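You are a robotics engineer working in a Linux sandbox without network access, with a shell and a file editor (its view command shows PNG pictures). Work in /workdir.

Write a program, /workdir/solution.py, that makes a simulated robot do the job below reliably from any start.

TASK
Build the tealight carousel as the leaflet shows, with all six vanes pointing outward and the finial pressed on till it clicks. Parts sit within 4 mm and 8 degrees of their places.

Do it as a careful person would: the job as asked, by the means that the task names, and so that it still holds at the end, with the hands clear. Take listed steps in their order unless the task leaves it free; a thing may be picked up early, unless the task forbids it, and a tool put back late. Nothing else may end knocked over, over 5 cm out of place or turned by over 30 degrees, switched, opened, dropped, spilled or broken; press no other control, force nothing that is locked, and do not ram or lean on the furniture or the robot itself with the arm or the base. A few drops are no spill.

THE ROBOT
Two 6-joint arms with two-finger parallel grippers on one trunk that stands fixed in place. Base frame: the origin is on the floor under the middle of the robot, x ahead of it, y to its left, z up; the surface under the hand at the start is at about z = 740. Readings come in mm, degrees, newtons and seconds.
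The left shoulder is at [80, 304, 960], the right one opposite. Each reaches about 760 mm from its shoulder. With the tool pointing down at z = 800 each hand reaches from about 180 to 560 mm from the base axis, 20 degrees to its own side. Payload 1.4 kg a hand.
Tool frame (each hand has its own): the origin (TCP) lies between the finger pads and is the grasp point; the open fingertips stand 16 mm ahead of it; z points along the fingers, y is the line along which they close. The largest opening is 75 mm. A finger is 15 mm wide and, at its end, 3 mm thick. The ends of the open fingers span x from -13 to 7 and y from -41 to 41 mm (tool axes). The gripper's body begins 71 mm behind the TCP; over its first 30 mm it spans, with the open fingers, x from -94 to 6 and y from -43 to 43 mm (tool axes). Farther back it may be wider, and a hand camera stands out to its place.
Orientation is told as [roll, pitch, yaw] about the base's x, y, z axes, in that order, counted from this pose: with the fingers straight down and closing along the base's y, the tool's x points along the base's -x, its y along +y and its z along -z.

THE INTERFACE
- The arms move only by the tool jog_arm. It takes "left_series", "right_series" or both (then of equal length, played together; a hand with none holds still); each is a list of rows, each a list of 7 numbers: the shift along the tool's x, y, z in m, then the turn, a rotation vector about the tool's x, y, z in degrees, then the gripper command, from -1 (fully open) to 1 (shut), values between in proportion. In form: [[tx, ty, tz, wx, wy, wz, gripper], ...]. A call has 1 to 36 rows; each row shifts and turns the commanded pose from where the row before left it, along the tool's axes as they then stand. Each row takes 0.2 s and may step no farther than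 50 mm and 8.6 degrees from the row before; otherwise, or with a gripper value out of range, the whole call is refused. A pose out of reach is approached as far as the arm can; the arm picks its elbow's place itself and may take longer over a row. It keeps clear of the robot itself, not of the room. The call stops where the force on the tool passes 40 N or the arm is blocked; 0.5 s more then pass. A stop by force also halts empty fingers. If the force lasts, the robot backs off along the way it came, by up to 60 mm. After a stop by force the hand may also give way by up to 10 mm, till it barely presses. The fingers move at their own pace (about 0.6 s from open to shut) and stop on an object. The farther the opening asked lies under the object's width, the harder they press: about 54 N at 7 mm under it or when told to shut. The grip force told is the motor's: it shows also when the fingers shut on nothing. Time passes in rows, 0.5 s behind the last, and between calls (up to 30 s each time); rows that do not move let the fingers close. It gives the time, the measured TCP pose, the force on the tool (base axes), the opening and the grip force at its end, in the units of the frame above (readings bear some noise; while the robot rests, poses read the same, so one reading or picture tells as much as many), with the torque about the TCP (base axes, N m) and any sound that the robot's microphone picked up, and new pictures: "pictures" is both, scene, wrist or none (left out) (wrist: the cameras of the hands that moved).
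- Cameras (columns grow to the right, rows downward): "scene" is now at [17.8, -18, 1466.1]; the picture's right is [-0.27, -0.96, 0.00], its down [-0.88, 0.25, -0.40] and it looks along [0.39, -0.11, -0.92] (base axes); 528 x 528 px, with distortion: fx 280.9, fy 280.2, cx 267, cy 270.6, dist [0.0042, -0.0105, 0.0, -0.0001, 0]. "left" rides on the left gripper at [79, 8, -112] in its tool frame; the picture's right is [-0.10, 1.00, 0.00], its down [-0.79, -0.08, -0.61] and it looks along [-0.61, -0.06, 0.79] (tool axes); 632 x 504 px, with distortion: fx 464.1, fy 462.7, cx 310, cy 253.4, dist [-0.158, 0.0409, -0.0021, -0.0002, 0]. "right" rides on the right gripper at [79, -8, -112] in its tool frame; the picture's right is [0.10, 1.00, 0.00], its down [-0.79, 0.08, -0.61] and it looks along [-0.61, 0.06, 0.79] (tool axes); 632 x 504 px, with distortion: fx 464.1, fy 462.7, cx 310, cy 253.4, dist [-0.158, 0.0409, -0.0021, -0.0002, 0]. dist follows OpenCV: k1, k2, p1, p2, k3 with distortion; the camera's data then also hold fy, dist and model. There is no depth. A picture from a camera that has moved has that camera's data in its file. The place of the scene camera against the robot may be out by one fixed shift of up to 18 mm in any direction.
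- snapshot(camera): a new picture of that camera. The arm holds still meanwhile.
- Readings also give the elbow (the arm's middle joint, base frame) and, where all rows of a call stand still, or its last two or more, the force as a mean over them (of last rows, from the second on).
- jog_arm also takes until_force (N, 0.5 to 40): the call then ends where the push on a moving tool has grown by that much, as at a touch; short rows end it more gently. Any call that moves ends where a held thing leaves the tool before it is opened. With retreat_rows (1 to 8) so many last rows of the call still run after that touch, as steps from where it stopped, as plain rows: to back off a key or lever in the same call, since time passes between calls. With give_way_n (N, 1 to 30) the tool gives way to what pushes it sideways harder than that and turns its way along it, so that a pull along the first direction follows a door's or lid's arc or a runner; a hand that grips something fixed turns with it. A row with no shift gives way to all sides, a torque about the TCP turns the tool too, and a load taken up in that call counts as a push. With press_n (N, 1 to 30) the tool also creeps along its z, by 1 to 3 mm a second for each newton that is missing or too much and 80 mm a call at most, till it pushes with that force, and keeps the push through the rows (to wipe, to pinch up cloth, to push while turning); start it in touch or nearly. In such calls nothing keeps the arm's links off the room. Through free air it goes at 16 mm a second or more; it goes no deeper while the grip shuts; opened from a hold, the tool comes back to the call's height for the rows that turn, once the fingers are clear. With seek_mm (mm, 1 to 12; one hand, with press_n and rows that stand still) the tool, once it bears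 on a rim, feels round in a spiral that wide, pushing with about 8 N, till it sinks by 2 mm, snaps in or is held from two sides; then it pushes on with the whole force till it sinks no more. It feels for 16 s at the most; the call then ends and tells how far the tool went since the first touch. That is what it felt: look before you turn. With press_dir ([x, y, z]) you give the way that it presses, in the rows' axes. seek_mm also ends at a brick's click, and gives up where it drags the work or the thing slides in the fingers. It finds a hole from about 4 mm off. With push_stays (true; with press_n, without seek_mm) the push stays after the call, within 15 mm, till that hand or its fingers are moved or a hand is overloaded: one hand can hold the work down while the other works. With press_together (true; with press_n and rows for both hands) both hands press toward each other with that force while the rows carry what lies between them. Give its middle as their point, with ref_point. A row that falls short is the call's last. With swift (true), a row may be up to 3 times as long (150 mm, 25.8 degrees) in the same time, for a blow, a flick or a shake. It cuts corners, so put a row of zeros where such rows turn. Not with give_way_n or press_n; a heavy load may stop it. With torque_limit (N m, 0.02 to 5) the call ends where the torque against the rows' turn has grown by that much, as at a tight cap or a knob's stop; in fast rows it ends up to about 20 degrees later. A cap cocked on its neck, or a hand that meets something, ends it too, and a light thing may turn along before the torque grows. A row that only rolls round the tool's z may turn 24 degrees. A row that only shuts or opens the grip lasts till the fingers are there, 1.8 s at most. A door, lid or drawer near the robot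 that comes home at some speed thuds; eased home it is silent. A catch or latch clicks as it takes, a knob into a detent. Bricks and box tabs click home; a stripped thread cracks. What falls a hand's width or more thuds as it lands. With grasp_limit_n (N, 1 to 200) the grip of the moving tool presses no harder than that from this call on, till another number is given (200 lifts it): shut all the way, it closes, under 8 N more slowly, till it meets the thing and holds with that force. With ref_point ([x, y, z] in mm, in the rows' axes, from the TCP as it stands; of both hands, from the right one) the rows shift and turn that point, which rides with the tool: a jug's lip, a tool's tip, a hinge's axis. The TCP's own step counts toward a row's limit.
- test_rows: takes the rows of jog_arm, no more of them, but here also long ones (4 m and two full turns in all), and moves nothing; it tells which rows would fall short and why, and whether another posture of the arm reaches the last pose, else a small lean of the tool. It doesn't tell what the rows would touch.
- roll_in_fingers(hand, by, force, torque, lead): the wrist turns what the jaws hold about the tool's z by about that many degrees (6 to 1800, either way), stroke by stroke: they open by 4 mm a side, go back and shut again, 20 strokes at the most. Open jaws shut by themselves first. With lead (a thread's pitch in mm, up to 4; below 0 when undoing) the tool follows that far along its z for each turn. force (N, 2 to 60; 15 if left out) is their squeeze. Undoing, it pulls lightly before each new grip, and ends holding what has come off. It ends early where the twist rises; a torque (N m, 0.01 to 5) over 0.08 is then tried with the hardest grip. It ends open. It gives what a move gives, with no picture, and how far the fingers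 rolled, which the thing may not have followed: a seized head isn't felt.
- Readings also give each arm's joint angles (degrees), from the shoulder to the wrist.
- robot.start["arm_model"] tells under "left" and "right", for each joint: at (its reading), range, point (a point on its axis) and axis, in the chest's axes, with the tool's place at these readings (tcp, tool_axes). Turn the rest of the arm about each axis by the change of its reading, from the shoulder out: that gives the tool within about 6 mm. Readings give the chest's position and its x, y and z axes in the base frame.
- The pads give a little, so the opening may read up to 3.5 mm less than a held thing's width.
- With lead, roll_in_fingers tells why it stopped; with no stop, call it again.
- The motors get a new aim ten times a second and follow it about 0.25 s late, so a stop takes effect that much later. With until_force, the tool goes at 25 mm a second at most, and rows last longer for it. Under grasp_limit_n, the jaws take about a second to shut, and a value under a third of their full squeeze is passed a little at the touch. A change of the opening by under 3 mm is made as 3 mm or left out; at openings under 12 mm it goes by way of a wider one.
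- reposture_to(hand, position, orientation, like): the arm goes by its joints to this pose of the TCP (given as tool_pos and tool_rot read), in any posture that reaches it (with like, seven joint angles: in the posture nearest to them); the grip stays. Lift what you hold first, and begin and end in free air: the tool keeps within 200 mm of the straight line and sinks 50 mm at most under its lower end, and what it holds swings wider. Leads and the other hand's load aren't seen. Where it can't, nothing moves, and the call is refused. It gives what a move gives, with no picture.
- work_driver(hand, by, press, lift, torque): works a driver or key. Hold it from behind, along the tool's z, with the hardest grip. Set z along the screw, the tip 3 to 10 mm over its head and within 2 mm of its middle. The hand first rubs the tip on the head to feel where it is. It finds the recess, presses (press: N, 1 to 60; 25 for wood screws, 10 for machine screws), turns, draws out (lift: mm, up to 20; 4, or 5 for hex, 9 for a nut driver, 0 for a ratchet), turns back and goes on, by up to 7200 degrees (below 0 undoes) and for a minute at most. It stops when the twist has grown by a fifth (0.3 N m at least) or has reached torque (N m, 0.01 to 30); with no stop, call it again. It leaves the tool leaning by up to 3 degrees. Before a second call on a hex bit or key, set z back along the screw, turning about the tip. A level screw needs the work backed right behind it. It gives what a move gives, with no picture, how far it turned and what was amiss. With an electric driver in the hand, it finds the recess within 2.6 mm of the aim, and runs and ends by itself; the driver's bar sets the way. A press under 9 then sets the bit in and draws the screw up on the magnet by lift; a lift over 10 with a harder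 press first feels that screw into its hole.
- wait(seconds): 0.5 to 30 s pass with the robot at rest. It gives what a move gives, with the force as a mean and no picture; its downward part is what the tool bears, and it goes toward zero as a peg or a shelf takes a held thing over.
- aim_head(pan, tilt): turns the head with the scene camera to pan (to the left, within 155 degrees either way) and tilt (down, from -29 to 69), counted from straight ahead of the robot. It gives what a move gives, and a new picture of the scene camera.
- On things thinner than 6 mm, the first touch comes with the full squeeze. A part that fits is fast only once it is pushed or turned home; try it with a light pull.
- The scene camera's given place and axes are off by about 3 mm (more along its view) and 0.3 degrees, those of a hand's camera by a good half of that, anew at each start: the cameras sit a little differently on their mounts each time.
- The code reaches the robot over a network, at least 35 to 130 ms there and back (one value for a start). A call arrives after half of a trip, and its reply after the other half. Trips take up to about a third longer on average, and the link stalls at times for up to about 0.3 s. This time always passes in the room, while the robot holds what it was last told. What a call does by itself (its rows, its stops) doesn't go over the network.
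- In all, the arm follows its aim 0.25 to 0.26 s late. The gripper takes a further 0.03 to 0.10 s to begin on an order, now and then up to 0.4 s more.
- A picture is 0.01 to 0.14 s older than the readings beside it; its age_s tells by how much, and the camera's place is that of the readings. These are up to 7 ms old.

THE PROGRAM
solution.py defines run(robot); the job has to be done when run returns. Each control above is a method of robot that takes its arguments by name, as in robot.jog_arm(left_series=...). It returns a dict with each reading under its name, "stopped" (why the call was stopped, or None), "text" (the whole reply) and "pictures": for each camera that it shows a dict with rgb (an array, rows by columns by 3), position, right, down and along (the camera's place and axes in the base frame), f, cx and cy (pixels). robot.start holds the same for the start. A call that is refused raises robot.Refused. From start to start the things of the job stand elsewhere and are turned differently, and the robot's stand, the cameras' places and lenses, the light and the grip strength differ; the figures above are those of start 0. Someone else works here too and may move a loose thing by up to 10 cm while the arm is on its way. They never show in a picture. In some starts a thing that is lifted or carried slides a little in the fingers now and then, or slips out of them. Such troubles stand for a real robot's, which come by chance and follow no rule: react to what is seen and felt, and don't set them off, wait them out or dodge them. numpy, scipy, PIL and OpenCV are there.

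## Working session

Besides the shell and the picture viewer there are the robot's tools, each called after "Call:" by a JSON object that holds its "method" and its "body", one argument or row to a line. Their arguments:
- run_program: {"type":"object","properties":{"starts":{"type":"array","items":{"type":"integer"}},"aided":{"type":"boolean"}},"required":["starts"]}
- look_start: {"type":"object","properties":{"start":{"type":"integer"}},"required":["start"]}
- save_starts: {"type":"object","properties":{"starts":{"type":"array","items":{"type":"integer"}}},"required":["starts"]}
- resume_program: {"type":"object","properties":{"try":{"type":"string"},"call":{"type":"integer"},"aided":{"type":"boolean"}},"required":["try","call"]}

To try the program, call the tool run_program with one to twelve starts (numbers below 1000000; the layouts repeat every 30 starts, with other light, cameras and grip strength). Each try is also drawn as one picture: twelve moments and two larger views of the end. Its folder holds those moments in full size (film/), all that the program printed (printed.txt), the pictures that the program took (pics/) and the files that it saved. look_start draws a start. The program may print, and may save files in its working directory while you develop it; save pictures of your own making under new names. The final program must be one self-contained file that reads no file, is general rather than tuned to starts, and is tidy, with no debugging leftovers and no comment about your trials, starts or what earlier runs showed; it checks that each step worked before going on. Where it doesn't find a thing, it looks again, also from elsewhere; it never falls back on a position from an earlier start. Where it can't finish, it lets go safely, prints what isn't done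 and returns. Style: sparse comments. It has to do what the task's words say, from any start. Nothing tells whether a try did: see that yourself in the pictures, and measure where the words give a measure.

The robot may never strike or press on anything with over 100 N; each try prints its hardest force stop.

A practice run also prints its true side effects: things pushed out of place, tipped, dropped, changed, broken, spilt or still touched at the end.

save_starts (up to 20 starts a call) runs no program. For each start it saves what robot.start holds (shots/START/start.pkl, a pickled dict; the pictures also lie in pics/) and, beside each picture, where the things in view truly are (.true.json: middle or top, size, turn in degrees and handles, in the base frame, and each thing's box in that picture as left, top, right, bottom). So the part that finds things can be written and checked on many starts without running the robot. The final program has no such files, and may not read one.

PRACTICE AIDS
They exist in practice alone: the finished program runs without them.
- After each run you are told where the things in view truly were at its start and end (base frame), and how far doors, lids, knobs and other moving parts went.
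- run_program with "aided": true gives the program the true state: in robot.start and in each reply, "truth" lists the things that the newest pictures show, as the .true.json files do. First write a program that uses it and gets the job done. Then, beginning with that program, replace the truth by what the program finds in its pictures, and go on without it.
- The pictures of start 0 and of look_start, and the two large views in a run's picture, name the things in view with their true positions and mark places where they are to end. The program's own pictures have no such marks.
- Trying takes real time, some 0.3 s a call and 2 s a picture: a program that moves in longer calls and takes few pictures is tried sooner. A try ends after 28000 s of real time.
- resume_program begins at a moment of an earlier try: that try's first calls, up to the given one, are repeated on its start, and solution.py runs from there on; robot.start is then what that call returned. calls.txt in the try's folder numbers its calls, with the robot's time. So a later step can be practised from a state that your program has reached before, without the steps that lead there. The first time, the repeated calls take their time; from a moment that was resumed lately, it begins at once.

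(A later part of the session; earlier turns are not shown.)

```bash
cd /workdir; cat src/job.py
```

```text
class Grip:
    """How a kind of part is held: which point of the fingers meets it at what height, and from which sides."""

    def __init__(self, depth, height, width, leans, best, force=200, lift=30, hover=(70, 0), spare=26,
                 turns=range(0, 360, 10), offsets=(0,), sways=(0,)):
        self.width, self.force, self.lift, self.hover, self.opening = width, force, lift, hover, min(width + spare, 60)
        self.poses, self.costs = [], []
        for turn, lean, offset, sway in itertools.product(turns, leans, offsets, sways):
            pinch = shift(0, offset, height(lean) if callable(height) else height) @ pose(ry(sway))
            self.poses.append(pinch @ pointing(turn, lean) @ shift(0.3 * (10 - depth), 0, -depth))
            self.costs.append(0.4 * abs(lean - best) + 0.5 * abs(sway))
        self.poses, self.costs = np.array(self.poses), np.array(self.costs)

    def before(self, grasp, share=1.0):
        return shift(z=share * self.hover[1]) @ grasp @ shift(z=-share * self.hover[0])


def below(top):
    """The lowest grip on a long part that leaves its top clear of the gripper's body."""
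    return lambda lean: top + 8 - 64 / math.cos(math.radians(lean))


GRIPS = {
    TEALIGHT: Grip(12, 13.8, 38, range(0, 45, 5), 10, force=25),
    TURNTABLE: Grip(2, below(PIN_TOP), 8.8, range(10, 55, 5), 15, lift=40),
    POST: Grip(2, 126, 14, range(10, 50, 5), 15, lift=40),
    BEAM: Grip(10, 6, 26, range(-20, 45, 10), 10, hover=(20, 45), spare=18, turns=(-90, 90), offsets=(-30, 30), sways=range(-30, 31, 5)),
    HUB: Grip(7, 30, 22, range(0, 45, 5), 15),
    VANE: Grip(8, 12, 13, range(0, 45, 5), 15, lift=40, hover=(15, 45), turns=(0,)),
    FINIAL: Grip(7, 15, 19, range(10, 50, 5), 15),
}


class Seat:
    """Where a part belongs on another, the heights at which it has to pass a rim, and how it may be turned."""

    def __init__(self, kind, parent, local, gates, turns=range(0, 360, 10), play=(0.2, 0.2, 0.3, 0.5, 0.5, 1), forces=(), guides=None):
        self.kind, self.parent, self.local, self.gates = kind, parent, local, gates
        self.play, self.forces, self.guides = play, forces, guides or {}
        self.depth = max(gates, default=0)
        self.turns = np.array([spin(turn) for turn in turns])

    @property
    def pose(self):
        return self.local if self.parent is None else self.parent.pose @ self.local

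    def offset(self, part):
        return (inv(self.pose) @ part.pose)[:3, 3]

    def middle(self, gate):
        """How far the parts that have to pass through at this height stand off their places."""
        places = [apply(inv(self.local) @ part.local @ inv(part.rest) @ self.local, (0, 0, gate)) for part in self.guides.get(gate, ())]
        return np.mean(places or [np.zeros(3)], axis=0) * [1, 1, 0]


class Job:
    def __init__(self, robot):
        self.robot = robot
        self.arms = [Arm(robot, side) for side in ("left", "right")]
        self.arms[0].partner, self.arms[1].partner = self.arms[::-1]
        self.bench = Bench(self.arms)
        self.spots = []

    def note(self, *args):
        pass

    def travel(self, arm, goal):
        if np.abs(goal - arm.q).max() < 0.5:
            return
        path = Room(self.bench, arm).route(goal)
        if path is None:
            self.park(arm.partner)
            path = Room(self.bench, arm).route(goal)
        if path is None:
            raise Trouble(f"the {arm.side} arm finds no way")
        arm.follow(path)

    def station(self, arm, inward, lean=10):
        """A posture high above the bench, swung so many degrees towards the other arm."""
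        swing = inward if arm.side == "right" else -inward
        place = arm.chain.foot + rz(swing) @ [235, 0, 0]
        return arm.chain.ik(pointing(swing, lean, (place[0], place[1], self.bench.height + 290)))

    def park(self, arm):
        goal = self.station(arm, -25)
        if np.abs(goal - arm.q).max() > 3:
            path = Room(self.bench, arm).route(goal)
            if path is None:
                raise Trouble(f"the {arm.side} arm finds no way back")
            arm.follow(path)

    def make_way(self, arm, poses):
        """Parks the other arm if it is near to these poses of the hand."""
        if Room(self.bench, arm).apart(*arm.balls(arm.joints_for(poses), WIDE_OPEN, arm.load())).min() < TRAVEL_GAP:
            self.park(arm.partner)

    def scan(self, arm, goal, doubtful=()):
        """Looks for missing parts from one posture, and returns the known ones that it saw; doubtful ones may be dropped."""
        bench = self.bench
        if arm.opening < WIDE_OPEN - 3:
            arm.fingers(WIDE_OPEN)
        self.travel(arm, goal)
        fit = bench.look([arm], focus=doubtful)
        if bench.parts and not bench.sighted(fit, arm):
            return []
        seen = [part for part in bench.parts if bench.found(fit, part)]
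        for part in doubtful:
            if bench.missed(fit, part) and part.loose:
                bench.lose(part)
        bench.discover(arm, fit.views[0][0])
        return seen or bench.parts[:1]

    def stations(self):
        left, right = self.arms
        for lean, step in ((10, 0), (24, 12), (0, -12), (17, 6)):
            for arm, angles in ((right, (25, 0, -25, -48)), (left, (45, 20, -5))):
                for angle in angles:
                    yield arm, self.station(arm, angle + step, lean)

    def survey(self):
        """Looks over the bench with both hands until every part has been seen from two places."""
        bench, sure = self.bench, set()
        for number, (arm, goal) in enumerate(self.stations()):
            seen = self.scan(arm, goal, [part for part in bench.parts if part not in sure])
            if seen:
                sure.update(seen)
                bench.regauge(arm)
            self.note('survey', arm.side, goal[0], [k.name for k in self.bench.missing()], [p.kind.name for p in bench.parts if p not in sure])
            if not bench.missing() and (sure.issuperset(bench.parts) or number > 12):
                return bench.measure_area()
        raise Trouble("not found: " + ", ".join(kind.name for kind in bench.missing()))

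    def search(self, near):
        """Looks for a lost part, first around the place where it was last known."""
        bench = self.bench
        ring = np.array([rz(a) @ [70, 0, 0] + [near[0], near[1], bench.height + 30] for a in range(0, 360, 45)])
        free = sorted((arm for arm in self.arms if not arm.held), key=lambda arm: np.linalg.norm(arm.pose[:3, 3] - near))
        eye = None
        for arm in free * 2:
            goal = Room(bench, arm).viewpoint(ring, eye, (340, 420))
            if goal is not None and bench.missing():
                self.scan(arm, goal)
                eye = (arm.pose @ arm.mount)[:3, 3]
        for arm, goal in self.stations():
            if arm in free and bench.missing():
                self.scan(arm, goal)
        if bench.missing():
            raise Trouble("not found again: " + ", ".join(kind.name for kind in bench.missing()))

    def ease(self, arm, poses):
        """The cost of each series of hand poses for the arm's joints; infinite where one is out of reach."""
        q = arm.joints_for(poses).reshape(*poses.shape[:-2], 6)
        margin = arm.chain.margin(q).min(0)
        return np.where(margin > 4, np.maximum(20 - margin, 0) + 0.12 * (np.abs(q[0, ..., 5]) + np.abs(q[0, ..., 4] - 90)), np.inf)

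    def clear(self, room, poses, opening):
        q = room.arm.joints_for(poses)
        return room.clearance(np.vstack([q, (q[0] + q[1:]) / 2]), opening).min()

    def placings(self, seat, grasps):
        """For each turn in the seat and each grasp: the hand's pose when seated, hovering and drawn back."""
        seated = (seat.pose @ seat.turns)[:, None] @ grasps
        return np.array([seated, shift(z=seat.depth + 24) @ seated, seated @ shift(z=-40)])

    def choose_grasp(self, part, seat, at=None):
        """The cost, arm and grasp that suit both the part's place and its seat best, or None."""
        grip, options = GRIPS[part.kind], []
        grasps = (part.pose if at is None else at) @ grip.poses
        picks = np.array([grasps, shift(z=grip.lift) @ grasps, grip.before(grasps)])
        for arm in self.arms:
            costs = self.ease(arm, picks) + grip.costs
            usable = np.nonzero(np.isfinite(costs))[0]
            if len(usable):
                places = self.placings(seat, grip.poses[usable])
                totals = self.ease(arm, places) + costs[usable]
                room = Room(self.bench, arm, [part], alone=True)
                options += [(totals[t, k], room, usable[k], places[:, t, k]) for t, k in zip(*np.nonzero(np.isfinite(totals)))]
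        best, gaps, tried = None, {}, 0
        for cost, room, k, places in sorted(options, key=lambda option: option[0]):
            if tried > 250 or (best and best[0] < cost):
                break
            if (room, k) not in gaps:
                gaps[room, k] = self.clear(room, picks[:, k], grip.opening)
            if gaps[room, k] > 0:
                tried += 1
                gap = min(gaps[room, k], self.clear(room, places, grip.width + 12))
                if gap > 0 and (best is None or cost + 2 * max(6 - gap, 0) < best[0]):
                    best = cost + 2 * max(6 - gap, 0), room.arm, grip.poses[k]
        return best

    def choose_turn(self, arm, seat):
        places = self.placings(seat, inv(arm.held.local)[None])[:, :, 0]
        costs, room = self.ease(arm, places), Room(self.bench, arm, alone=True)
        for k in np.nonzero(np.isfinite(costs))[0]:
            costs[k] += 3 * max(8 - self.clear(room, places[:, k], arm.opening + 12), 0)
        if not np.isfinite(costs.min()):
            raise Trouble("its seat is out of reach")
        return seat.turns[np.argmin(costs)]

    def fetch(self, seat):
        """Takes up a part for the seat, if need be by way of a free spot that both hands reach."""
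        loose = sorted((part for part in self.bench.all(seat.kind) if not part.seated), key=lambda part: part.pose[0, 3])
        for part in loose:
            choice = self.choose_grasp(part, seat)
            if choice:
                return self.pick(choice[1], part, choice[2])
        part, options = loose[0], []
        for spot in self.spots if seat.kind.holder is None else []:
            halt = Seat(seat.kind, None, shift(*spot, self.bench.height), [])
            if self.bench.vacant(seat.kind, halt.pose):
                first, second = self.choose_grasp(part, halt), self.choose_grasp(part, seat, halt.pose)
                if first and second:
                    options.append((first[0] + second[0], first, halt))
        if not options:
            raise Trouble(f"the {seat.kind.name} can't be reached")
        _, (_, arm, grasp), halt = min(options, key=lambda option: option[0])
        self.place(self.pick(arm, part, grasp), halt)
        return self.fetch(seat)

    def check(self, arm, part):
        """Looks at a part that is about to be gripped."""
        fit = self.bench.look([arm], focus=[part])
        self.bench.refind(fit)
        if part in self.bench.parts and self.bench.missed(fit, part):
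            self.bench.lose(part)
        if part not in self.bench.parts:
            raise Trouble(f"the {part.kind.name} is not where it was")

    def pick(self, arm, part, grasp):
        grip, bench = GRIPS[part.kind], self.bench
        self.note('GRASP', part.kind.name, arm.side, tilt(grasp @ pose(DOWN)), heading(part.pose @ grasp @ pose(DOWN)))
        arm.fingers(grip.opening)
        self.make_way(arm, np.array([part.pose @ grasp, shift(z=grip.lift) @ part.pose @ grasp, grip.before(part.pose @ grasp)]))
        self.travel(arm, arm.joints_for(grip.before(part.pose @ grasp)))
        self.check(arm, part)
        arm.line(grip.before(part.pose @ grasp, 0.4))
        self.check(arm, part)
        for _ in range(3):
            arm.reach(part.pose @ grasp, grip.before(part.pose @ grasp, 0.35), 1.6)
            self.check(arm, part)
            if np.linalg.norm((part.pose @ grasp - arm.pose)[:3, 3]) < 3:
                break
        else:
            raise Trouble(f"the hand doesn't get to the {part.kind.name}")
        local, place = inv(arm.pose) @ part.pose, part.pose
        arm.fingers(0, grasp_limit_n=grip.force)
        self.note('opening', arm.opening)
        if not arm.holds(part) or arm.opening > grip.width + 5:
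            raise Trouble(f"the fingers missed the {part.kind.name}")
        if part.holder:
            bench.fixtures.append((place, part.holder))
            part.holder = None
        elif part.kind in (TEALIGHT, HUB):
            self.spots.append(place[:2, 3])
        local[1, 3] -= apply(local, grasp[:3, 3])[1]
        arm.held = part
        part.attach(arm, local, (0.5, 0.15, 0.5, 0.3, 0.7, 0.4))
        arm.line(shift(z=grip.lift) @ arm.pose, pace=6)
        bench.look([arm], {part: (1.5, 0.4, 1.5, 1.5, 3, 2)})
        return arm

    def watch(self, arm, points, poses):
        """Brings the other hand's camera to where it sees the points from the side, clear of these hand poses."""
        other = arm.partner
        goal = Room(self.bench, other, ahead=arm.joints_for(poses)).viewpoint(points, (arm.pose @ arm.mount)[:3, 3])
        if goal is None:
            return [arm]
        if other.opening < WIDE_OPEN - 3:
            other.fingers(WIDE_OPEN)
        if np.abs(goal - other.q).max() > 3:
            self.travel(other, goal)
        return [arm, other]

    def hand_at(self, arm, seat, turn, height, trim=(0, 0, 0)):
        return seat.pose @ shift(*trim) @ shift(z=height) @ turn @ inv(arm.held.local)

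    def inspect(self, eyes, seat):
        fit = self.bench.look(eyes, focus=[seat.parent] if seat.parent else [])
        if seat.parent and self.bench.missed(fit, seat.parent):
            raise Trouble(f"the {seat.parent.kind.name} is not where it was")
        return fit

    def place(self, arm, seat):
        part, bench = arm.held, self.bench
        turn = self.choose_turn(arm, seat)
        seated = self.hand_at(arm, seat, turn, 0)
        poses = np.array([seated, seated @ shift(z=-40), self.hand_at(arm, seat, turn, seat.depth + 26)])
        self.make_way(arm, poses)
        self.travel(arm, arm.joints_for(poses[2]))
        ring = np.array([rz(a) @ [14, 0, z] for a in range(0, 360, 45) for z in (seat.depth + 2, seat.depth + 12)])
        eyes = self.watch(arm, apply(seat.pose, ring), poses[:2])
        self.inspect(eyes, seat)
        self.note('hover', offset_of(part, seat), len(eyes))
        for gate in seat.gates:
            self.enter(arm, seat, turn, eyes, gate)
        self.sink(arm, seat, turn)
        self.inspect(eyes, seat)
        self.note('sunk', offset_of(part, seat))
        if np.linalg.norm(seat.offset(part)) > (3.5 if seat.gates else 6):
            raise Trouble(f"the {part.kind.name} doesn't go home")
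        if seat.forces and not arm.press(part.local[:3, 3], seat.forces):
            raise Trouble(f"the {part.kind.name} doesn't click")
        arm.held = None
        part.attach(seat.parent, seat.local @ turn, seat.play)
        arm.fingers(arm.opening + 14)
        arm.line(arm.pose @ shift(z=-40), pace=8)
        fit = bench.look(eyes, {part: (1, 1, 2, 2, 2, 3)})
        self.note('END', offset_of(part, seat), fit.match(part))
        if bench.missed(fit, part):
            bench.lose(part)
            raise Trouble(f"the {part.kind.name} has left its seat")
        return arm, part

    def enter(self, arm, seat, turn, eyes, gate):
        """Taps the part lightly on a rim, correcting by sight, until it slips past."""
        part, trim = arm.held, np.zeros(3)

        def hand(height):
            return self.hand_at(arm, seat, turn, gate + height, trim + seat.middle(gate))

        def seen():
            self.inspect(eyes, seat)
            self.note('seen', gate, offset_of(part, seat), seat.middle(gate))
            return seat.offset(part) - seat.middle(gate) - [0, 0, gate]

        if gate < seat.depth:
            self.sink(arm, seat, turn, gate + 7, seat.middle(gate))
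            if np.linalg.norm(seen()[:2]) < 1.2:
                self.sink(arm, seat, turn, gate - 4, seat.middle(gate))
                if seen()[2] < -2.6:
                    return
        for attempt in range(9):
            if attempt % 3 == 0:
                trim[:] = 0
                arm.reach(hand(6), hand(23), 1.3, part.local[:3, 3], 3)
                self.inspect(eyes, seat)
            arm.approach(hand(-4.5), hand(14), part.local[:3, 3])
            self.note('tap', seat.offset(part) - [0, 0, gate], arm.force)
            offset = seen()
            if offset[2] < -2.4:
                return
            trim[:2] -= np.clip(0.5 * offset[:2], -1, 1)
        raise Trouble(f"the {part.kind.name} doesn't go in")

    def sink(self, arm, seat, turn, until=0, trim=(0, 0, 0)):
        part = arm.held
        for _ in range(14):
            before = seat.offset(part)[2]
            arm.line(self.hand_at(arm, seat, turn, max(before - 8, until - 1.5), trim), pace=3, free=False)
            now = seat.offset(part)
            self.note('sink', now, arm.force)
            if now[2] < until + 1 or now[2] > before - 1:
                break

    def turn_hub(self, arm, hub, vane, by):
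        """Swings the hub round with the open fingers on both sides of a vane."""
        grip, bench = GRIPS[VANE], self.bench
        axis = hub.parent.pose @ shift(z=SHOULDER)
        forks = shift(z=3) @ vane.pose @ grip.poses
        sweeps = np.array([axis @ spin(angle) @ inv(axis) @ forks for angle in np.linspace(0, by + math.copysign(6.5, by), 7)])
        costs = self.ease(arm, np.concatenate([sweeps, shift(z=30) @ sweeps])) + grip.costs
        if not np.isfinite(costs.min()):
            raise Trouble("the hub can't be turned from here")
        sweep = sweeps[:, np.argmin(costs)]
        arm.fingers(23)
        self.travel(arm, arm.joints_for(shift(z=28) @ sweep[0]))
        arm.line(sweep[0], pace=4)
        arm.follow(arm.joints_for(sweep[1:]), pace=8, free=False)
        hub.local = hub.rest = hub.rest @ spin(by)
        arm.line(shift(z=30) @ arm.pose, pace=6)
        bench.look(self.arms, {hub: (0.3, 0.3, 0.3, 0.5, 0.5, 10), hub.parent: (0.2, 0.2, 0.2, 0.4, 0.4, 25)})

    def withdraw(self):
        """Gets both hands clear of the parts after a step has gone wrong, and finds what has been lost."""
        bench = self.bench
        for arm in self.arms:
            if arm.held and not arm.holds(arm.held):
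                bench.lose(arm.held)
            if not arm.held and arm.grip > 0.9:
                arm.fingers(arm.opening + 16)
            for _ in range(5):
                if Room(bench, arm, alone=True).clearance(arm.q, load=arm.load())[0] > 8:
                    break
                arm.line(shift(z=25) @ arm.pose if arm.held else shift(z=10) @ arm.pose @ shift(z=-25), pace=6)
        if bench.missing():
            self.search(bench.lost_at)

    def persist(self, step, *args):
        """Does a step, starting it afresh whenever it goes wrong."""
        for attempt in range(6):
            try:
                if attempt:
                    self.withdraw()
                return step(*args)
            except Trouble as trouble:
                self.note('TROUBLE', trouble)
                last = trouble
        raise last

    def fit(self, seat):
        holding = [arm for arm in self.arms if arm.held]
        return self.place(holding[0] if holding else self.fetch(seat), seat)

    def align(self, arm, vane, bearing, tolerance):
        """Turns the hub until a vane points the given way."""
        for _ in range(3):
            by = wrap(bearing - heading(vane.pose))
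            self.note('HUB', by)
            if abs(by) < tolerance:
                return
            self.turn_hub(arm, vane.parent, vane, by)
        if abs(wrap(bearing - heading(vane.pose))) > 12:
            raise Trouble("the hub doesn't turn")

    def build(self):
        """Follows the leaflet, and yields the name of each step before it begins."""
        yield "finding the parts"
        self.survey()
        base = self.bench.all(BASE)[0]

        def put(*args, **options):
            return self.persist(self.fit, Seat(*args, **options))

        yield "tealights"
        for x, y in sorted(RINGS, key=lambda at: -apply(base.pose, (*at, 0))[0]):
            put(TEALIGHT, base, shift(x, y, SLAB), [6.2])
        yield "turntable"
        _, turntable = put(TURNTABLE, base, shift(z=8), [14], (0, 120, 240), (0.2, 0.2, 0.2, 0.4, 0.4, 3))
        yield "posts"
        sides = sorted((-POST_SPAN, POST_SPAN), key=lambda y: apply(base.pose, (0, y, 0))[1])
        posts = [put(POST, base, shift(0, y, 8), [14])[1] for y in sides]
        yield "beam"
        put(BEAM, base, shift(z=162), [84, 38.5, 14], (0, 180), guides={84: [turntable], 38.5: [turntable], 14: posts})
        yield "hub"
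        _, hub = put(HUB, turntable, shift(z=SHOULDER), [45], range(30, 390, 60), (0.2, 0.2, 0.2, 0.5, 0.5, 3))
        yield "vanes"
        bearing = 30 + wrap(heading(base.pose), 60)
        first = 60 * round((bearing - heading(hub.pose)) / 60)
        for k in range(6):
            socket = spin(first + 60 * k) @ shift(SOCKET_RADIUS, 0, SOCKET_TOP)
            arm, vane = put(VANE, hub, socket, [14], (0,), (0.3, 0.3, 0.3, 1, 2, 1.5))
            self.persist(self.align, arm, vane, *((bearing - 60, 9) if k < 5 else (bearing, 4)))
        yield "finial"
        put(FINIAL, turntable, shift(z=SHOULDER + HUB_HEIGHT), [9], forces=range(8, 37, 4))
        yield "clearing the hands"
        for arm in self.arms:
            self.persist(self.park, arm)
```

```bash
cd /workdir; cat my/harness.py my/b.sh my/stop.py my/full.py my/part.sh my/show.py my/relook.py my/errs.py my/sim_plan.py my/dev.py; ls runs | tail -30
```

```text
import pickle, os, time, sys
np.set_printoptions(precision=2, suppress=True, linewidth=200)
cv2.setNumThreads(1)
OUT = open('out.txt', 'w', buffering=1)
def log(*a):
    print(*[np.round(x, 2) if isinstance(x, (float, np.floating)) else x for x in a], file=OUT)
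class Counted:
    def __init__(self, robot, n=0):
        self._r, self.n, self.start, self.truth, self.t = robot, n, robot.start, None, 0
        self.Refused = robot.Refused
    def __getattr__(self, name):
        f = getattr(self._r, name)
        def call(**k):
            r = f(**k); self.n += 1
            if r.get('truth'): self.truth = {**(self.truth or {}), **{t['name']: t for t in r['truth']}}; self.fresh = [t['name'] for t in r['truth']]
            if r.get('stopped'): log('  STOPPED', self.n, r['stopped'])
            if name != 'snapshot':
                self.t = r.get('time', self.t)
                extra = [l for l in r['text'].split('\n') if not l.startswith(('time:', 'left_', 'right_', 'chest ', 'head pan')) and l.strip() and 'joints allow' not in l]
                if extra: log('  text', self.n, ' | '.join(extra)[:400])
            return r
        return call
def deg6(t): return t * [1, 1, 1, 57.3, 57.3, 57.3]
def overlay(fit, view):
    pic = view[0]; im = cv2.resize(pic.rgb[:, :, ::-1], None, fx=1.5, fy=1.5, interpolation=cv2.INTER_CUBIC)
    for n in fit.shapes:
        p = fit.samples(view, n)
        if not len(p): continue
        uv, nr, _ = fit.imaged(view, n, p); off, w = pic.find_edges(uv, nr, p[:, 6:], 1.5)
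        for (u, v), o, ww in zip(uv, off, w):
            cv2.circle(im, (int(((u + 0.5) * 1.5 - 0.5) * 16), int(((v + 0.5) * 1.5 - 0.5) * 16)), 8, (0, 255, 0) if abs(o) < 0.8 and ww > 0.25 else (255, 0, 255), -1, cv2.LINE_AA, 4)
    return im[::-1, ::-1]
STATE = {}
def state_of(job):
    b = job.bench; names = {k: i for i, k in enumerate(KINDS)}
    ref = lambda p: None if p is None else p.side if isinstance(p, Arm) else b.parts.index(p)
    arms = [{**{k: v for k, v in vars(a).items() if k not in ('robot', 'chain', 'held', 'reply', 'partner')}, 'chain': vars(a.chain), 'held': ref(a.held)} for a in job.arms]
    parts = [{**{k: v for k, v in vars(p).items() if k not in ('shape',)}, 'kind': names[p.kind], 'holder': p.holder is not None, 'parent': ref(p.parent)} for p in b.parts]
    fixtures = [(T, [i for i, k in enumerate(KINDS) if k.holder is s][0]) for T, s in b.fixtures]
    return dict(arms=arms, parts=parts, fixtures=fixtures, bench={k: v for k, v in vars(b).items() if k not in ('arms', 'parts', 'fixtures')}, n=getattr(job.robot, 'n', 0), spots=job.spots)
def job_from(st, robot=None):
    job = Job.__new__(Job); job.robot = robot; job.arms = []; job.spots = st.get('spots', [])
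    for d in st['arms']:
        a = Arm.__new__(Arm); vars(a).update(d); a.chain = Chain.__new__(Chain); vars(a.chain).update(d['chain']); a.robot = robot; job.arms.append(a)
    job.arms[0].partner, job.arms[1].partner = job.arms[::-1]
    b = job.bench = Bench(job.arms); vars(b).update(st['bench'])
    b.fixtures = [(T, KINDS[i].holder) for T, i in st['fixtures']]
    b.parts = [Part.__new__(Part) for _ in st['parts']]
    deref = lambda r: None if r is None else job.arms[r == 'right'] if isinstance(r, str) else b.parts[r]
    for p, d in zip(b.parts, st['parts']):
        vars(p).update(d); p.kind = KINDS[d['kind']]; p.shape = p.kind.shape; p.holder = p.kind.holder if d['holder'] else None; p.parent = deref(d['parent'])
    for a in job.arms: a.held = deref(a.held)
    return job
def checkpoint(job, tag=''):
    pickle.dump(state_of(job), open(f'state_{job.robot.n}.pkl', 'wb'))
def resumed(robot, run, n):
    return job_from(pickle.load(open(f'/workdir/runs/{run}/state_{n}.pkl', 'rb')), Counted(robot, n))
_look = Bench.look
def traced_look(self, arms, unsure=None, focus=(), pictures=None, **k):
    job = STATE['job']; t0 = time.process_time()
    pictures = pictures or {arm: arm.picture() for arm in arms}
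    before = {a: a.pose for a in arms}; held = {a.held: a.held.local for a in self.arms if a.held}
    st = state_of(job); st['unsure'] = {self.parts.index(p): v for p, v in (unsure or {}).items()}
    st['focus'] = [self.parts.index(p) for p in focus]
    st['pictures'] = {a.side: {**{k: v for k, v in vars(p).items() if k not in ('soft', 'gradients', 'paints', 'rgb')}, 'png': cv2.imencode('.png', p.rgb)[1]} for a, p in pictures.items()}
    n = job.robot.n
    if STATE.get('keep', True): pickle.dump(st, open(f'look_{n}.pkl', 'wb'))
    fit = _look(self, arms, unsure, focus, pictures, **k)
    text = ''
    for i, (_, a, _) in enumerate(fit.views):
        h, c = np.sum([(0, 0)] + [s for (j, p), s in fit.scores.items() if j == i and not p.held], axis=0)
        d = deg6(twist(inv(before[a]) @ a.pose)); text += f' {a.side[0]} {h}/{c} d={np.linalg.norm(d[:3]):.1f}mm,{np.linalg.norm(d[3:]):.1f}°'
    for p, l in held.items(): text += f' held {fit.match(p)[0]:.2f}/{fit.match(p)[1]} {deg6(twist(l @ inv(p.local))).round(1)}'
    bad = [f'{p.kind.name}{self.parts.index(p)}:{fit.match(p)[0]:.2f}/{fit.match(p)[1]}' for p in self.parts if fit.match(p)[1] > 25 and fit.match(p)[0] < 0.6]
    log(f'  look {n}{text}', *bad, f'{time.process_time() - t0:.1f}s')
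    return fit
Bench.look = traced_look
Arm.note = lambda self, *a: log('     ', *a)
def job_note(self, *a):
    log('' if a[0] in ('GRASP', 'END', 'TROUBLE', 'HUB') else '   ', *a, f'[{self.robot.n} t={self.robot.t:.0f}]' if a[0] in ('GRASP', 'END', 'TROUBLE') else '')
    if a[0] in ('END', 'TROUBLE'): checkpoint(self)
    if a[0] == 'TROUBLE': print('TROUBLE', self.robot.n, a[1])
Job.note = job_note
Bench.note = lambda self, p, *a: log('      found' if a[-1] else '      reject', p.kind.name, p.pose[:2, 3].round(0), np.round(a[:-1], 2)) if a[-1] or a[0] > 0.55 else None
def truth_map(job, truth):
    t = [t for t in truth if t['name'] == 'carousel base'][0]
    M = pose(rz(wrap(t['yaw'] + 90, 180)), t['centre'][:2] + [749]); b = job.bench; b.height = 749.0
    L = [(BASE, 0, 0, 0)] + [(TEALIGHT, x, y, 0) for x in (-140, -68) for y in (165, 237)] + [(POST, -135, y, 0) for y in (310, 370)]
    L += [(TURNTABLE, 20, 330, 0), (HUB, 50, 195, 40), (FINIAL, 120, 270, 0), (BEAM, 125, -260, 0)] + [(VANE, x, y, 0) for x in (-150, -25) for y in (-180, -260, -340)]
    b.parts = [Part(k, M @ shift(x, y) @ spin(a) @ k.standing) for k, x, y, a in L]; b.measure_area()
def aided_start(robot):
    job = STATE['job'] = Job(Counted(robot))
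    s = int(os.getcwd().split('start')[-1]) % 30
    import json, glob
    truth_map(job, [t for f in glob.glob(f'/workdir/shots/{s}/pics/*.true.json') for t in json.load(open(f))['things']])
    for a, y in zip(job.arms, (-35, 0)):
        a.follow([a.joints_for(pointing(y, 0, np.r_[(a.chain.foot + rz(y) @ [235, 0, 0])[:2], 1010]))]); job.bench.look([a])
    return job
def offset_of(part, seat):
    T = inv(seat.pose) @ part.pose
    return f'off {T[:3, 3].round(2)} tilt {(T[:2, 2] * 57.3).round(2)} yaw {heading(T):.1f}'
def at_look(robot, run, n):
    job = STATE['job'] = job_from(pickle.load(open(f'/workdir/runs/{run}/look_{n}.pkl', 'rb')), Counted(robot, n))
    return job

def truly(robot, names=('top beam', 'spoked hub', 'tree turntable')):
    T = robot.truth or {}
    return ' '.join(f"{n.split()[-1][:4]} {np.array(T[n]['centre'][:2])} {T[n]['yaw']}" for n in names if n in T and n in robot.fresh)
#!/bin/bash
cd /workdir; my/build.sh src/kin.py src/vision.py src/shapes.py src/arm.py src/bench.py src/paths.py src/job.py "$@"
STOP_AT = None
def run(robot):
    job = STATE['job'] = Job(Counted(robot)); t0 = time.time()
    try:
        for step in job.build():
            log('STEP', step, job.robot.n, f'real {time.time() - t0:.0f} cpu {time.process_time():.0f}')
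            if step == STOP_AT: break
        print('done', job.robot.n, f'real {time.time() - t0:.0f} cpu {time.process_time():.0f}')
    except Trouble as t:
        print('FAILED', step, t); log('FAILED', step, t)
#!/bin/bash
# run from-call to-call
awk -v a=$2 -v b=$3 '{ if ($1=="look") n=$2; else if (match($0,/\[[0-9]+ t=/)) n=substr($0,RSTART+1,RLENGTH-4)+0; if (n>=a && n<=b) print }' /workdir/runs/$1/out.txt | grep -v -E "^ +(reach|reject)" | cut -c1-${4:-150}
exec(open('/workdir/my/dev.py').read()); harness()
run=sys.argv[1]; ims=[]
for n in sys.argv[2:]:
    job,k=load_look(run,int(n)); fit=job.bench.look(**k)
    ims+=[overlay(fit,v,1,flip=True) for v in fit.views]
cv2.imwrite(W+'my/a.png',tile(ims,min(3,len(ims))))
exec(open('/workdir/my/dev.py').read()); harness()
run=sys.argv[1]
for n in sys.argv[2:]:
    job,k=load_look(run,int(n)); b=job.bench; before={a:a.pose for a in job.arms}; t0=time.time(); fit=b.look(**k)
    print(n,*[f'{a.side[0]} {b.sighting(fit,a)[0]:.2f}/{b.sighting(fit,a)[1]} {deg6(twist(inv(before[a])@a.pose)).round(1)}' for a in k['arms']],*[f'{p.kind.name} {fit.match(p)[0]:.2f}/{fit.match(p)[1]}/{fit.firmness(p):.2f}' for p in b.parts if p.held or p in k['focus'] or p in k['unsure']],f'{time.time()-t0:.1f}s')
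exec(open('/workdir/my/dev.py').read()); harness()
def series(run, upto=10000):
    out = {'left': [], 'right': []}
    ns = sorted(int(f.split('_')[-1][:-4]) for f in glob.glob(W + f'runs/{run}/look_*.pkl'))
    last = {}
    for n in ns:
        if n > upto: break
        st = pickle.load(open(W + f'runs/{run}/look_{n}.pkl', 'rb')); job = job_from(st)
        for a in job.arms:
            if a.seen_at is not None and n > 18 and not np.array_equal(a.seen_at, last.get(a.side)):
                last[a.side] = a.seen_at
                T = a.chain.fk(a.seen_at)
                out[a.side].append((n, a.seen_at, a.error, a.chain.ik(T @ a.error) - a.seen_at, a.held is not None, a.chain))
    return out
if __name__ == '__main__':
    for side, rows in series(sys.argv[1], int(sys.argv[2])).items():
        print(side); prev = None
        for n, q, e, dq, held, ch in rows:
            if prev is None or np.abs(q - prev).max() > 6 or np.abs(dq - pdq).max() > 1:
                print(n, q.round(0), 'pitch', round(180 - q[1:4].sum()), 'dq', dq.round(1), 'H' * held)
                prev, pdq = q, dq
exec(open('/workdir/my/dev.py').read())
os.chdir('/tmp'); _ov=overlay
exec(open('/workdir/my/harness.py').read()); overlay=_ov
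class R: pass
for s in [int(a) for a in sys.argv[1:]] or range(30):
    r=R(); r.start=pickle.load(open(W+f'shots/{s}/start.pkl','rb')); job=Job(r); b=job.bench
    truth_map(job,[t for f in glob.glob(W+f'shots/{s}/pics/*.true.json') for t in json.load(open(f))['things']])
    base=b.all(BASE)[0]; tt=b.all(TURNTABLE)[0]; hub=b.all(HUB)[0]; out=[]; t0=time.time()
    steps=[(p,Seat(TEALIGHT,base,shift(*at,SLAB),[6.2])) for p,at in zip(b.all(TEALIGHT),RINGS)]+[(tt,Seat(TURNTABLE,base,shift(0,0,8),[14],(0,120,240)))]
    steps+=[(p,Seat(POST,base,shift(0,y,8),[14])) for p,y in zip(b.all(POST),(-80,80))]+[(b.all(BEAM)[0],Seat(BEAM,base,shift(0,0,162),[84],(0,180))),(hub,Seat(HUB,tt,shift(0,0,193),[45],range(30,390,60)))]
    steps+=[(v,Seat(VANE,hub,shift(36,0,16),[14],(0,))) for v in b.all(VANE)]+[(b.all(FINIAL)[0],Seat(FINIAL,tt,shift(0,0,229),[9]))]
    for p,seat in steps:
        if p.kind is VANE: hub.local=inv(tt.pose)@base.pose@shift(0,0,201)@spin(30)
        c=job.choose_grasp(p,seat)
        out.append(p.kind.name[:2]+(':--' if c is None else f':{c[1].side[0]}{tilt(c[2]@pose(DOWN)):.0f}'+(f'/{np.degrees(np.arcsin(c[2][2,1])):.0f}' if p.kind is BEAM else '')))
        if p.holder: b.fixtures.append((p.pose,p.holder)); p.holder=None
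        p.attach(seat.parent,seat.local@(spin(0) if p.kind is not VANE else shift(-72,0,0)@spin(180)),seat.play)
    print(s,base.pose[:2,3],*out,f'{time.time()-t0:.0f}s')
import sys,pickle,json,glob,os,time
W='/workdir/'
for f in ['kin','vision','shapes','arm','bench','paths','job']:
    if os.path.exists(W+f'src/{f}.py'): exec(open(W+f'src/{f}.py').read())
np.set_printoptions(precision=2,suppress=True,linewidth=200)
def loadpic(path):
    d=json.load(open(path[:-4]+'.json')); d['rgb']=cv2.imread(path)[:,:,::-1].copy(); return Picture(d)
def overlay(fit,view,scale=2,crop=None,flip=False,gain=1.0,names=None):
    pic=view[0]
    im=np.clip(pic.rgb[:,:,::-1].astype(float)*gain,0,255).astype(np.uint8)
    if crop is None: crop=(0,0,pic.width,pic.height)
    x0,y0,x1,y1=[int(c) for c in crop]; x0=max(x0,0); y0=max(y0,0)
    im=cv2.resize(im[y0:y1,x0:x1],None,fx=scale,fy=scale,interpolation=cv2.INTER_CUBIC)
    for n in (fit.shapes if names is None else names):
        p=fit.samples(view,n)
        if not len(p): continue
        uv,nr,_=fit.imaged(view,n,p); off,w=pic.find_edges(uv,nr,p[:,6:],1.5)
        for (u,v),o,ww in zip(uv,off,w):
            col=(0,255,0) if abs(o)<0.8 and ww>0.25 else (255,0,255)
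            cv2.circle(im,(int(((u-x0+0.5)*scale-0.5)*16),int(((v-y0+0.5)*scale-0.5)*16)),12 if scale>1.5 else 6,col,-1,cv2.LINE_AA,4)
    return im[::-1,::-1].copy() if flip else im
def tile(ims,cols):
    h=max(i.shape[0] for i in ims); w=max(i.shape[1] for i in ims)
    S=np.zeros((h*((len(ims)+cols-1)//cols),w*cols,3),np.uint8)
    for k,i in enumerate(ims): S[k//cols*h:k//cols*h+i.shape[0],k%cols*w:k%cols*w+i.shape[1]]=i
    return S
def crop(path,box,scale,gain=1,flip=True):
    im=cv2.imread(path)[box[1]:box[3],box[0]:box[2]]
    im=np.clip(255*(im/255.)**(1/gain),0,255).astype(np.uint8)
    im=cv2.resize(im,None,fx=scale,fy=scale,interpolation=cv2.INTER_CUBIC)
    return im[::-1,::-1].copy() if flip else im
def fit_dims(make,dims,fits,name_pred,keys=None,rounds=4,reach=2.5,verbose=True):
    """joint fit of shape dimensions; fits: list of Fit; bodies whose name passes name_pred use make(dims)"""
    dims=dict(dims); keys=keys or list(dims)
    for rnd in range(rounds):
        base=make(dims); vars_=[make({**dims,k:dims[k]+0.02}) for k in keys]
        HH=np.eye(len(keys))*0.05; gg=np.zeros(len(keys))
        for f in fits:
            for n in f.shapes:
                if name_pred(n): f.shapes[n]=base
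            f.solve((reach,reach))
            idx=f.indexed(); m=6*len(idx); H=np.zeros((m+len(keys),)*2); g=np.zeros(m+len(keys))
            for v in f.views:
                for n in f.shapes:
                    mk=f.samples(v,n); pts,tans=mk[:,:3],mk[:,3:6]
                    if len(pts)<4: continue
                    uv,nr,_=f.imaged(v,n,mk); off,w=v[0].find_edges(uv,nr,mk[:,6:],reach)
                    miss,J,_=f.edge_rows(v,n,mk,uv+off[:,None]*nr,nr,idx)
                    D=np.zeros((len(pts),len(keys)))
                    if name_pred(n):
                        eye=apply(inv(f.poses[n]),f.camera(v)[:3,3])
                        from scipy.spatial import cKDTree
                        for j,s in enumerate(vars_):
                            E_=s.edges(eye); P,T_=E_[:,:3],E_[:,3:6]
                            _,i=cKDTree(np.c_[P,3*T_]).query(np.c_[pts,3*tans])
                            dd=P[i]-pts; tu=tans/np.linalg.norm(tans,axis=1)[:,None]; dd-=tu*(dd*tu).sum(1)[:,None]
                            dd[np.linalg.norm(dd,axis=1)>0.05]=0
                            D[:,j]=((f.imaged(v,n,np.c_[pts+dd,tans])[0]-uv)*nr).sum(1)/0.02
                    J=np.c_[J,D]; w=w/(1+(miss/(0.35*reach))**2)**2
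                    H+=J.T@(J*w[:,None]); g+=J.T@(miss*w)
            for t in f.ties:
                miss,J=f.tie_rows(t,idx); H[:m,:m]+=J.T@J; g[:m]+=J.T@miss
            A=np.linalg.inv(H[:m,:m]); B=H[m:,:m]
            HH+=H[m:,m:]-B@A@B.T; gg+=g[m:]-B@A@g[:m]
        d=np.linalg.solve(HH,gg); sd=np.sqrt(np.diag(np.linalg.inv(HH)))
        for k,x in zip(keys,d): dims[k]+=float(np.clip(x,-1,1))
    if verbose: print(' '.join(f'{k}={dims[k]:.2f}({s:.2f})' for k,s in zip(keys,sd)))
    return dims
_logs={}
def getlog(run):
    if run not in _logs: _logs[run]=pickle.load(open(W+f'runs/{run}/log.pkl','rb'))
    return _logs[run]
def logged(run,k):
    L=getlog(run); e=L[k]; r=e[-1]; side=e[1]
    pic=Picture(r['pictures'][side]); T=read_pose(r,side); return pic,T,inv(T)@pic.read,r[side+'_opening']
def rectify(pic,cam,T,xs,zs,res=8):
    """view of the vertical plane through the axis of T, facing the camera"""
    eye=apply(inv(T),cam[:3,3]); u=unit([-eye[1],eye[0],0])
    X,Z=np.meshgrid(np.arange(xs[0],xs[1],1/res),np.arange(zs[1],zs[0],-1/res))
    P=X[...,None]*u+Z[...,None]*np.array([0,0,1.]); uv,_=pic.project(apply(inv(cam)@T,P))
    im=cv2.remap(pic.rgb[:,:,::-1].copy(),uv[...,0].astype(np.float32),uv[...,1].astype(np.float32),cv2.INTER_CUBIC)
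    for z in range(int(np.ceil(zs[0]/10))*10,int(zs[1]),10):
        y=int((zs[1]-z)*res); cv2.line(im,(0,y),(14,y),(255,255,0),1); cv2.putText(im,str(z),(14,y+4),0,0.4,(255,255,0),1)
    for x in range(int(np.ceil(xs[0]/5))*5,int(xs[1]),5):
        c=int((x-xs[0])*res); cv2.line(im,(c,0),(c,10 if x else 25),(255,255,0),1)
    return im
def harness():
    global overlay
    ov=overlay; cwd=os.getcwd(); os.chdir('/tmp'); exec(open(W+'my/harness.py').read(),globals()); os.chdir(cwd); overlay=ov; Bench.look=_look
def load_look(run,n):
    st=pickle.load(open(W+f'runs/{run}/look_{n}.pkl','rb')); job=job_from(st); pics={}
    for side,d in st['pictures'].items():
        p=Picture.__new__(Picture); vars(p).update(d); p.rgb=cv2.imdecode(d['png'],1); p.soft=cv2.GaussianBlur(p.rgb.astype(np.float32),(0,0),0.7); p.gradients=p.paints=None
        pics[job.arms[side=='right']]=p
    return job,dict(arms=list(pics),pictures=pics,unsure={job.bench.parts[k]:v for k,v in st['unsure'].items()},focus=[job.bench.parts[k] for k in st.get('focus',[])])
def around(fit,view,pt,half):
    uv=view[0].project(apply(inv(fit.camera(view)),np.array([pt])))[0][0]; return (uv[0]-half,uv[1]-half,uv[0]+half,uv[1]+half)
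009_start1
010_start1
011_start0
012_start0
012_start1
013_start0
014_start1
014_start2
015_start2
016_start19
016_start20
016_start4
016_start9
017_start0
017_start19
017_start20
017_start9
018_start13
018_start39
018_start4
018_start49
018_start50
018_start7
019_start7
020_start7
021_start50
022_start50
023_start50
024_start50
025_start50
```

View /workdir/start0/pics/000_scene.png

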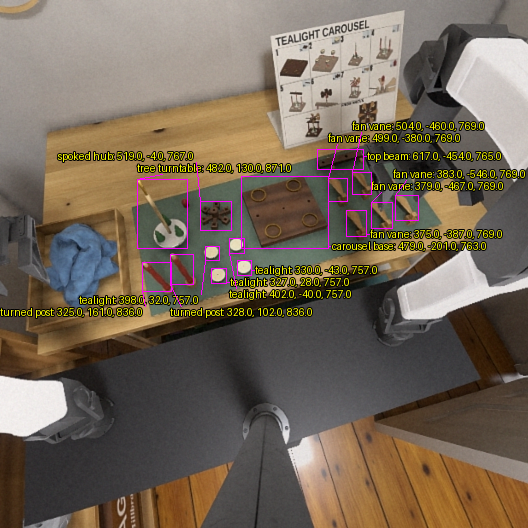

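```bash
cd /workdir; ls runs/018_start50 | grep -v -E "^(look|state)_" | head; ls runs/018_start50/film | head -20; for s in 13 39 4 49 50 7; do echo == $s; grep -E "^STEP|TROUBLE|FAILED" runs/018_start$s/out.txt | cut -c1-110 | tail -14; done
```

```text
calls.txt
film
film.png
out.txt
pics
printed.txt
solution.py
00_0s.png
01_58s.png
02_135s.png
03_228s.png
04_366s.png
05_566s.png
06_789s.png
07_1029s.png
08_1269s.png
09_1565s.png
10_1935s.png
11_2288s.png
== 13
STEP beam 293 real 611 cpu 113
STEP hub 350 real 712 cpu 126
STEP vanes 386 real 790 cpu 135
 TROUBLE the fingers missed the vane [396 t=923]
 TROUBLE the fingers missed the vane [462 t=1086]
 TROUBLE the hub is not where it was [521 t=1252]
 TROUBLE the vane doesn't go home [540 t=1306]
 TROUBLE the hub is not where it was [638 t=1572]
 TROUBLE the hub is not where it was [643 t=1591]
 TROUBLE the hub is not where it was [647 t=1608]
 TROUBLE the hub is not where it was [651 t=1625]
 TROUBLE the hub is not where it was [656 t=1645]
 TROUBLE the hub is not where it was [659 t=1651]
FAILED vanes the hub is not where it was
== 39
STEP finding the parts 0 real 0 cpu 1
STEP tealights 12 real 56 cpu 18
STEP turntable 134 real 315 cpu 71
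STEP posts 165 real 360 cpu 79
STEP beam 226 real 466 cpu 99
 TROUBLE the beam has left its seat [279 t=678]
 TROUBLE the left arm was stopped: out of reach [329 t=786]
 TROUBLE not found again: beam [393 t=919]
 TROUBLE the left arm was stopped: out of reach [442 t=1021]
 TROUBLE not found again: beam [506 t=1152]
 TROUBLE not found again: beam [570 t=1286]
FAILED beam not found again: beam
== 4
STEP finding the parts 0 real 0 cpu 1
STEP tealights 16 real 51 cpu 16
 TROUBLE the tealight is not where it was [53 t=127]
 TROUBLE the tealight doesn't go home [78 t=184]
STEP turntable 159 real 332 cpu 81
STEP posts 208 real 404 cpu 93
STEP beam 272 real 532 cpu 115
 TROUBLE the hand doesn't get to the beam [293 t=710]
 TROUBLE the beam doesn't go home [356 t=852]
 TROUBLE its seat is out of reach [361 t=872]
 TROUBLE its seat is out of reach [361 t=872]
 TROUBLE its seat is out of reach [361 t=872]
 TROUBLE its seat is out of reach [361 t=872]
FAILED beam its seat is out of reach
== 49
STEP posts 170 real 340 cpu 68
STEP beam 231 real 445 cpu 87
STEP hub 292 real 558 cpu 101
 TROUBLE the hub doesn't go home [322 t=739]
STEP vanes 347 real 673 cpu 115
 TROUBLE the fingers missed the vane [357 t=825]
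 TROUBLE the fingers missed the vane [372 t=864]
 TROUBLE the hub can't be turned from here [419 t=972]
 TROUBLE the hub can't be turned from here [419 t=972]
 TROUBLE the hub can't be turned from here [419 t=972]
 TROUBLE the hub can't be turned from here [419 t=972]
 TROUBLE the hub can't be turned from here [419 t=972]
 TROUBLE the hub can't be turned from here [419 t=972]
FAILED vanes the hub can't be turned from here
== 50
STEP beam 282 real 535 cpu 99
STEP hub 328 real 610 cpu 109
STEP vanes 365 real 690 cpu 124
 TROUBLE the hub is not where it was [604 t=1565]
 TROUBLE the hub is not where it was [608 t=1583]
 TROUBLE the hub is not where it was [612 t=1593]
STEP finial 647 real 1287 cpu 278
 TROUBLE the finial is not where it was [651 t=1710]
 TROUBLE the turntable is not where it was [674 t=1773]
 TROUBLE the finial doesn't go home [711 t=1892]
 TROUBLE the finial doesn't go in [754 t=2013]
 TROUBLE the finial doesn't go in [799 t=2139]
 TROUBLE the finial doesn't go in [847 t=2287]
FAILED finial the finial doesn't go in
== 7
 TROUBLE the tealight is not where it was [60 t=157]
STEP turntable 156 real 335 cpu 80
STEP posts 187 real 377 cpu 88
STEP beam 250 real 506 cpu 114
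STEP hub 296 real 576 cpu 123
STEP vanes 333 real 648 cpu 134
 TROUBLE the fingers missed the vane [342 t=807]
 TROUBLE the hand doesn't get to the vane [405 t=975]
 TROUBLE the hand doesn't get to the vane [425 t=1040]
 TROUBLE the hand doesn't get to the vane [445 t=1105]
 TROUBLE the hand doesn't get to the vane [465 t=1173]
 TROUBLE the hand doesn't get to the vane [485 t=1241]
 TROUBLE the hand doesn't get to the vane [505 t=1306]
FAILED vanes the hand doesn't get to the vane
```

View /workdir/runs/018_start50/film.png

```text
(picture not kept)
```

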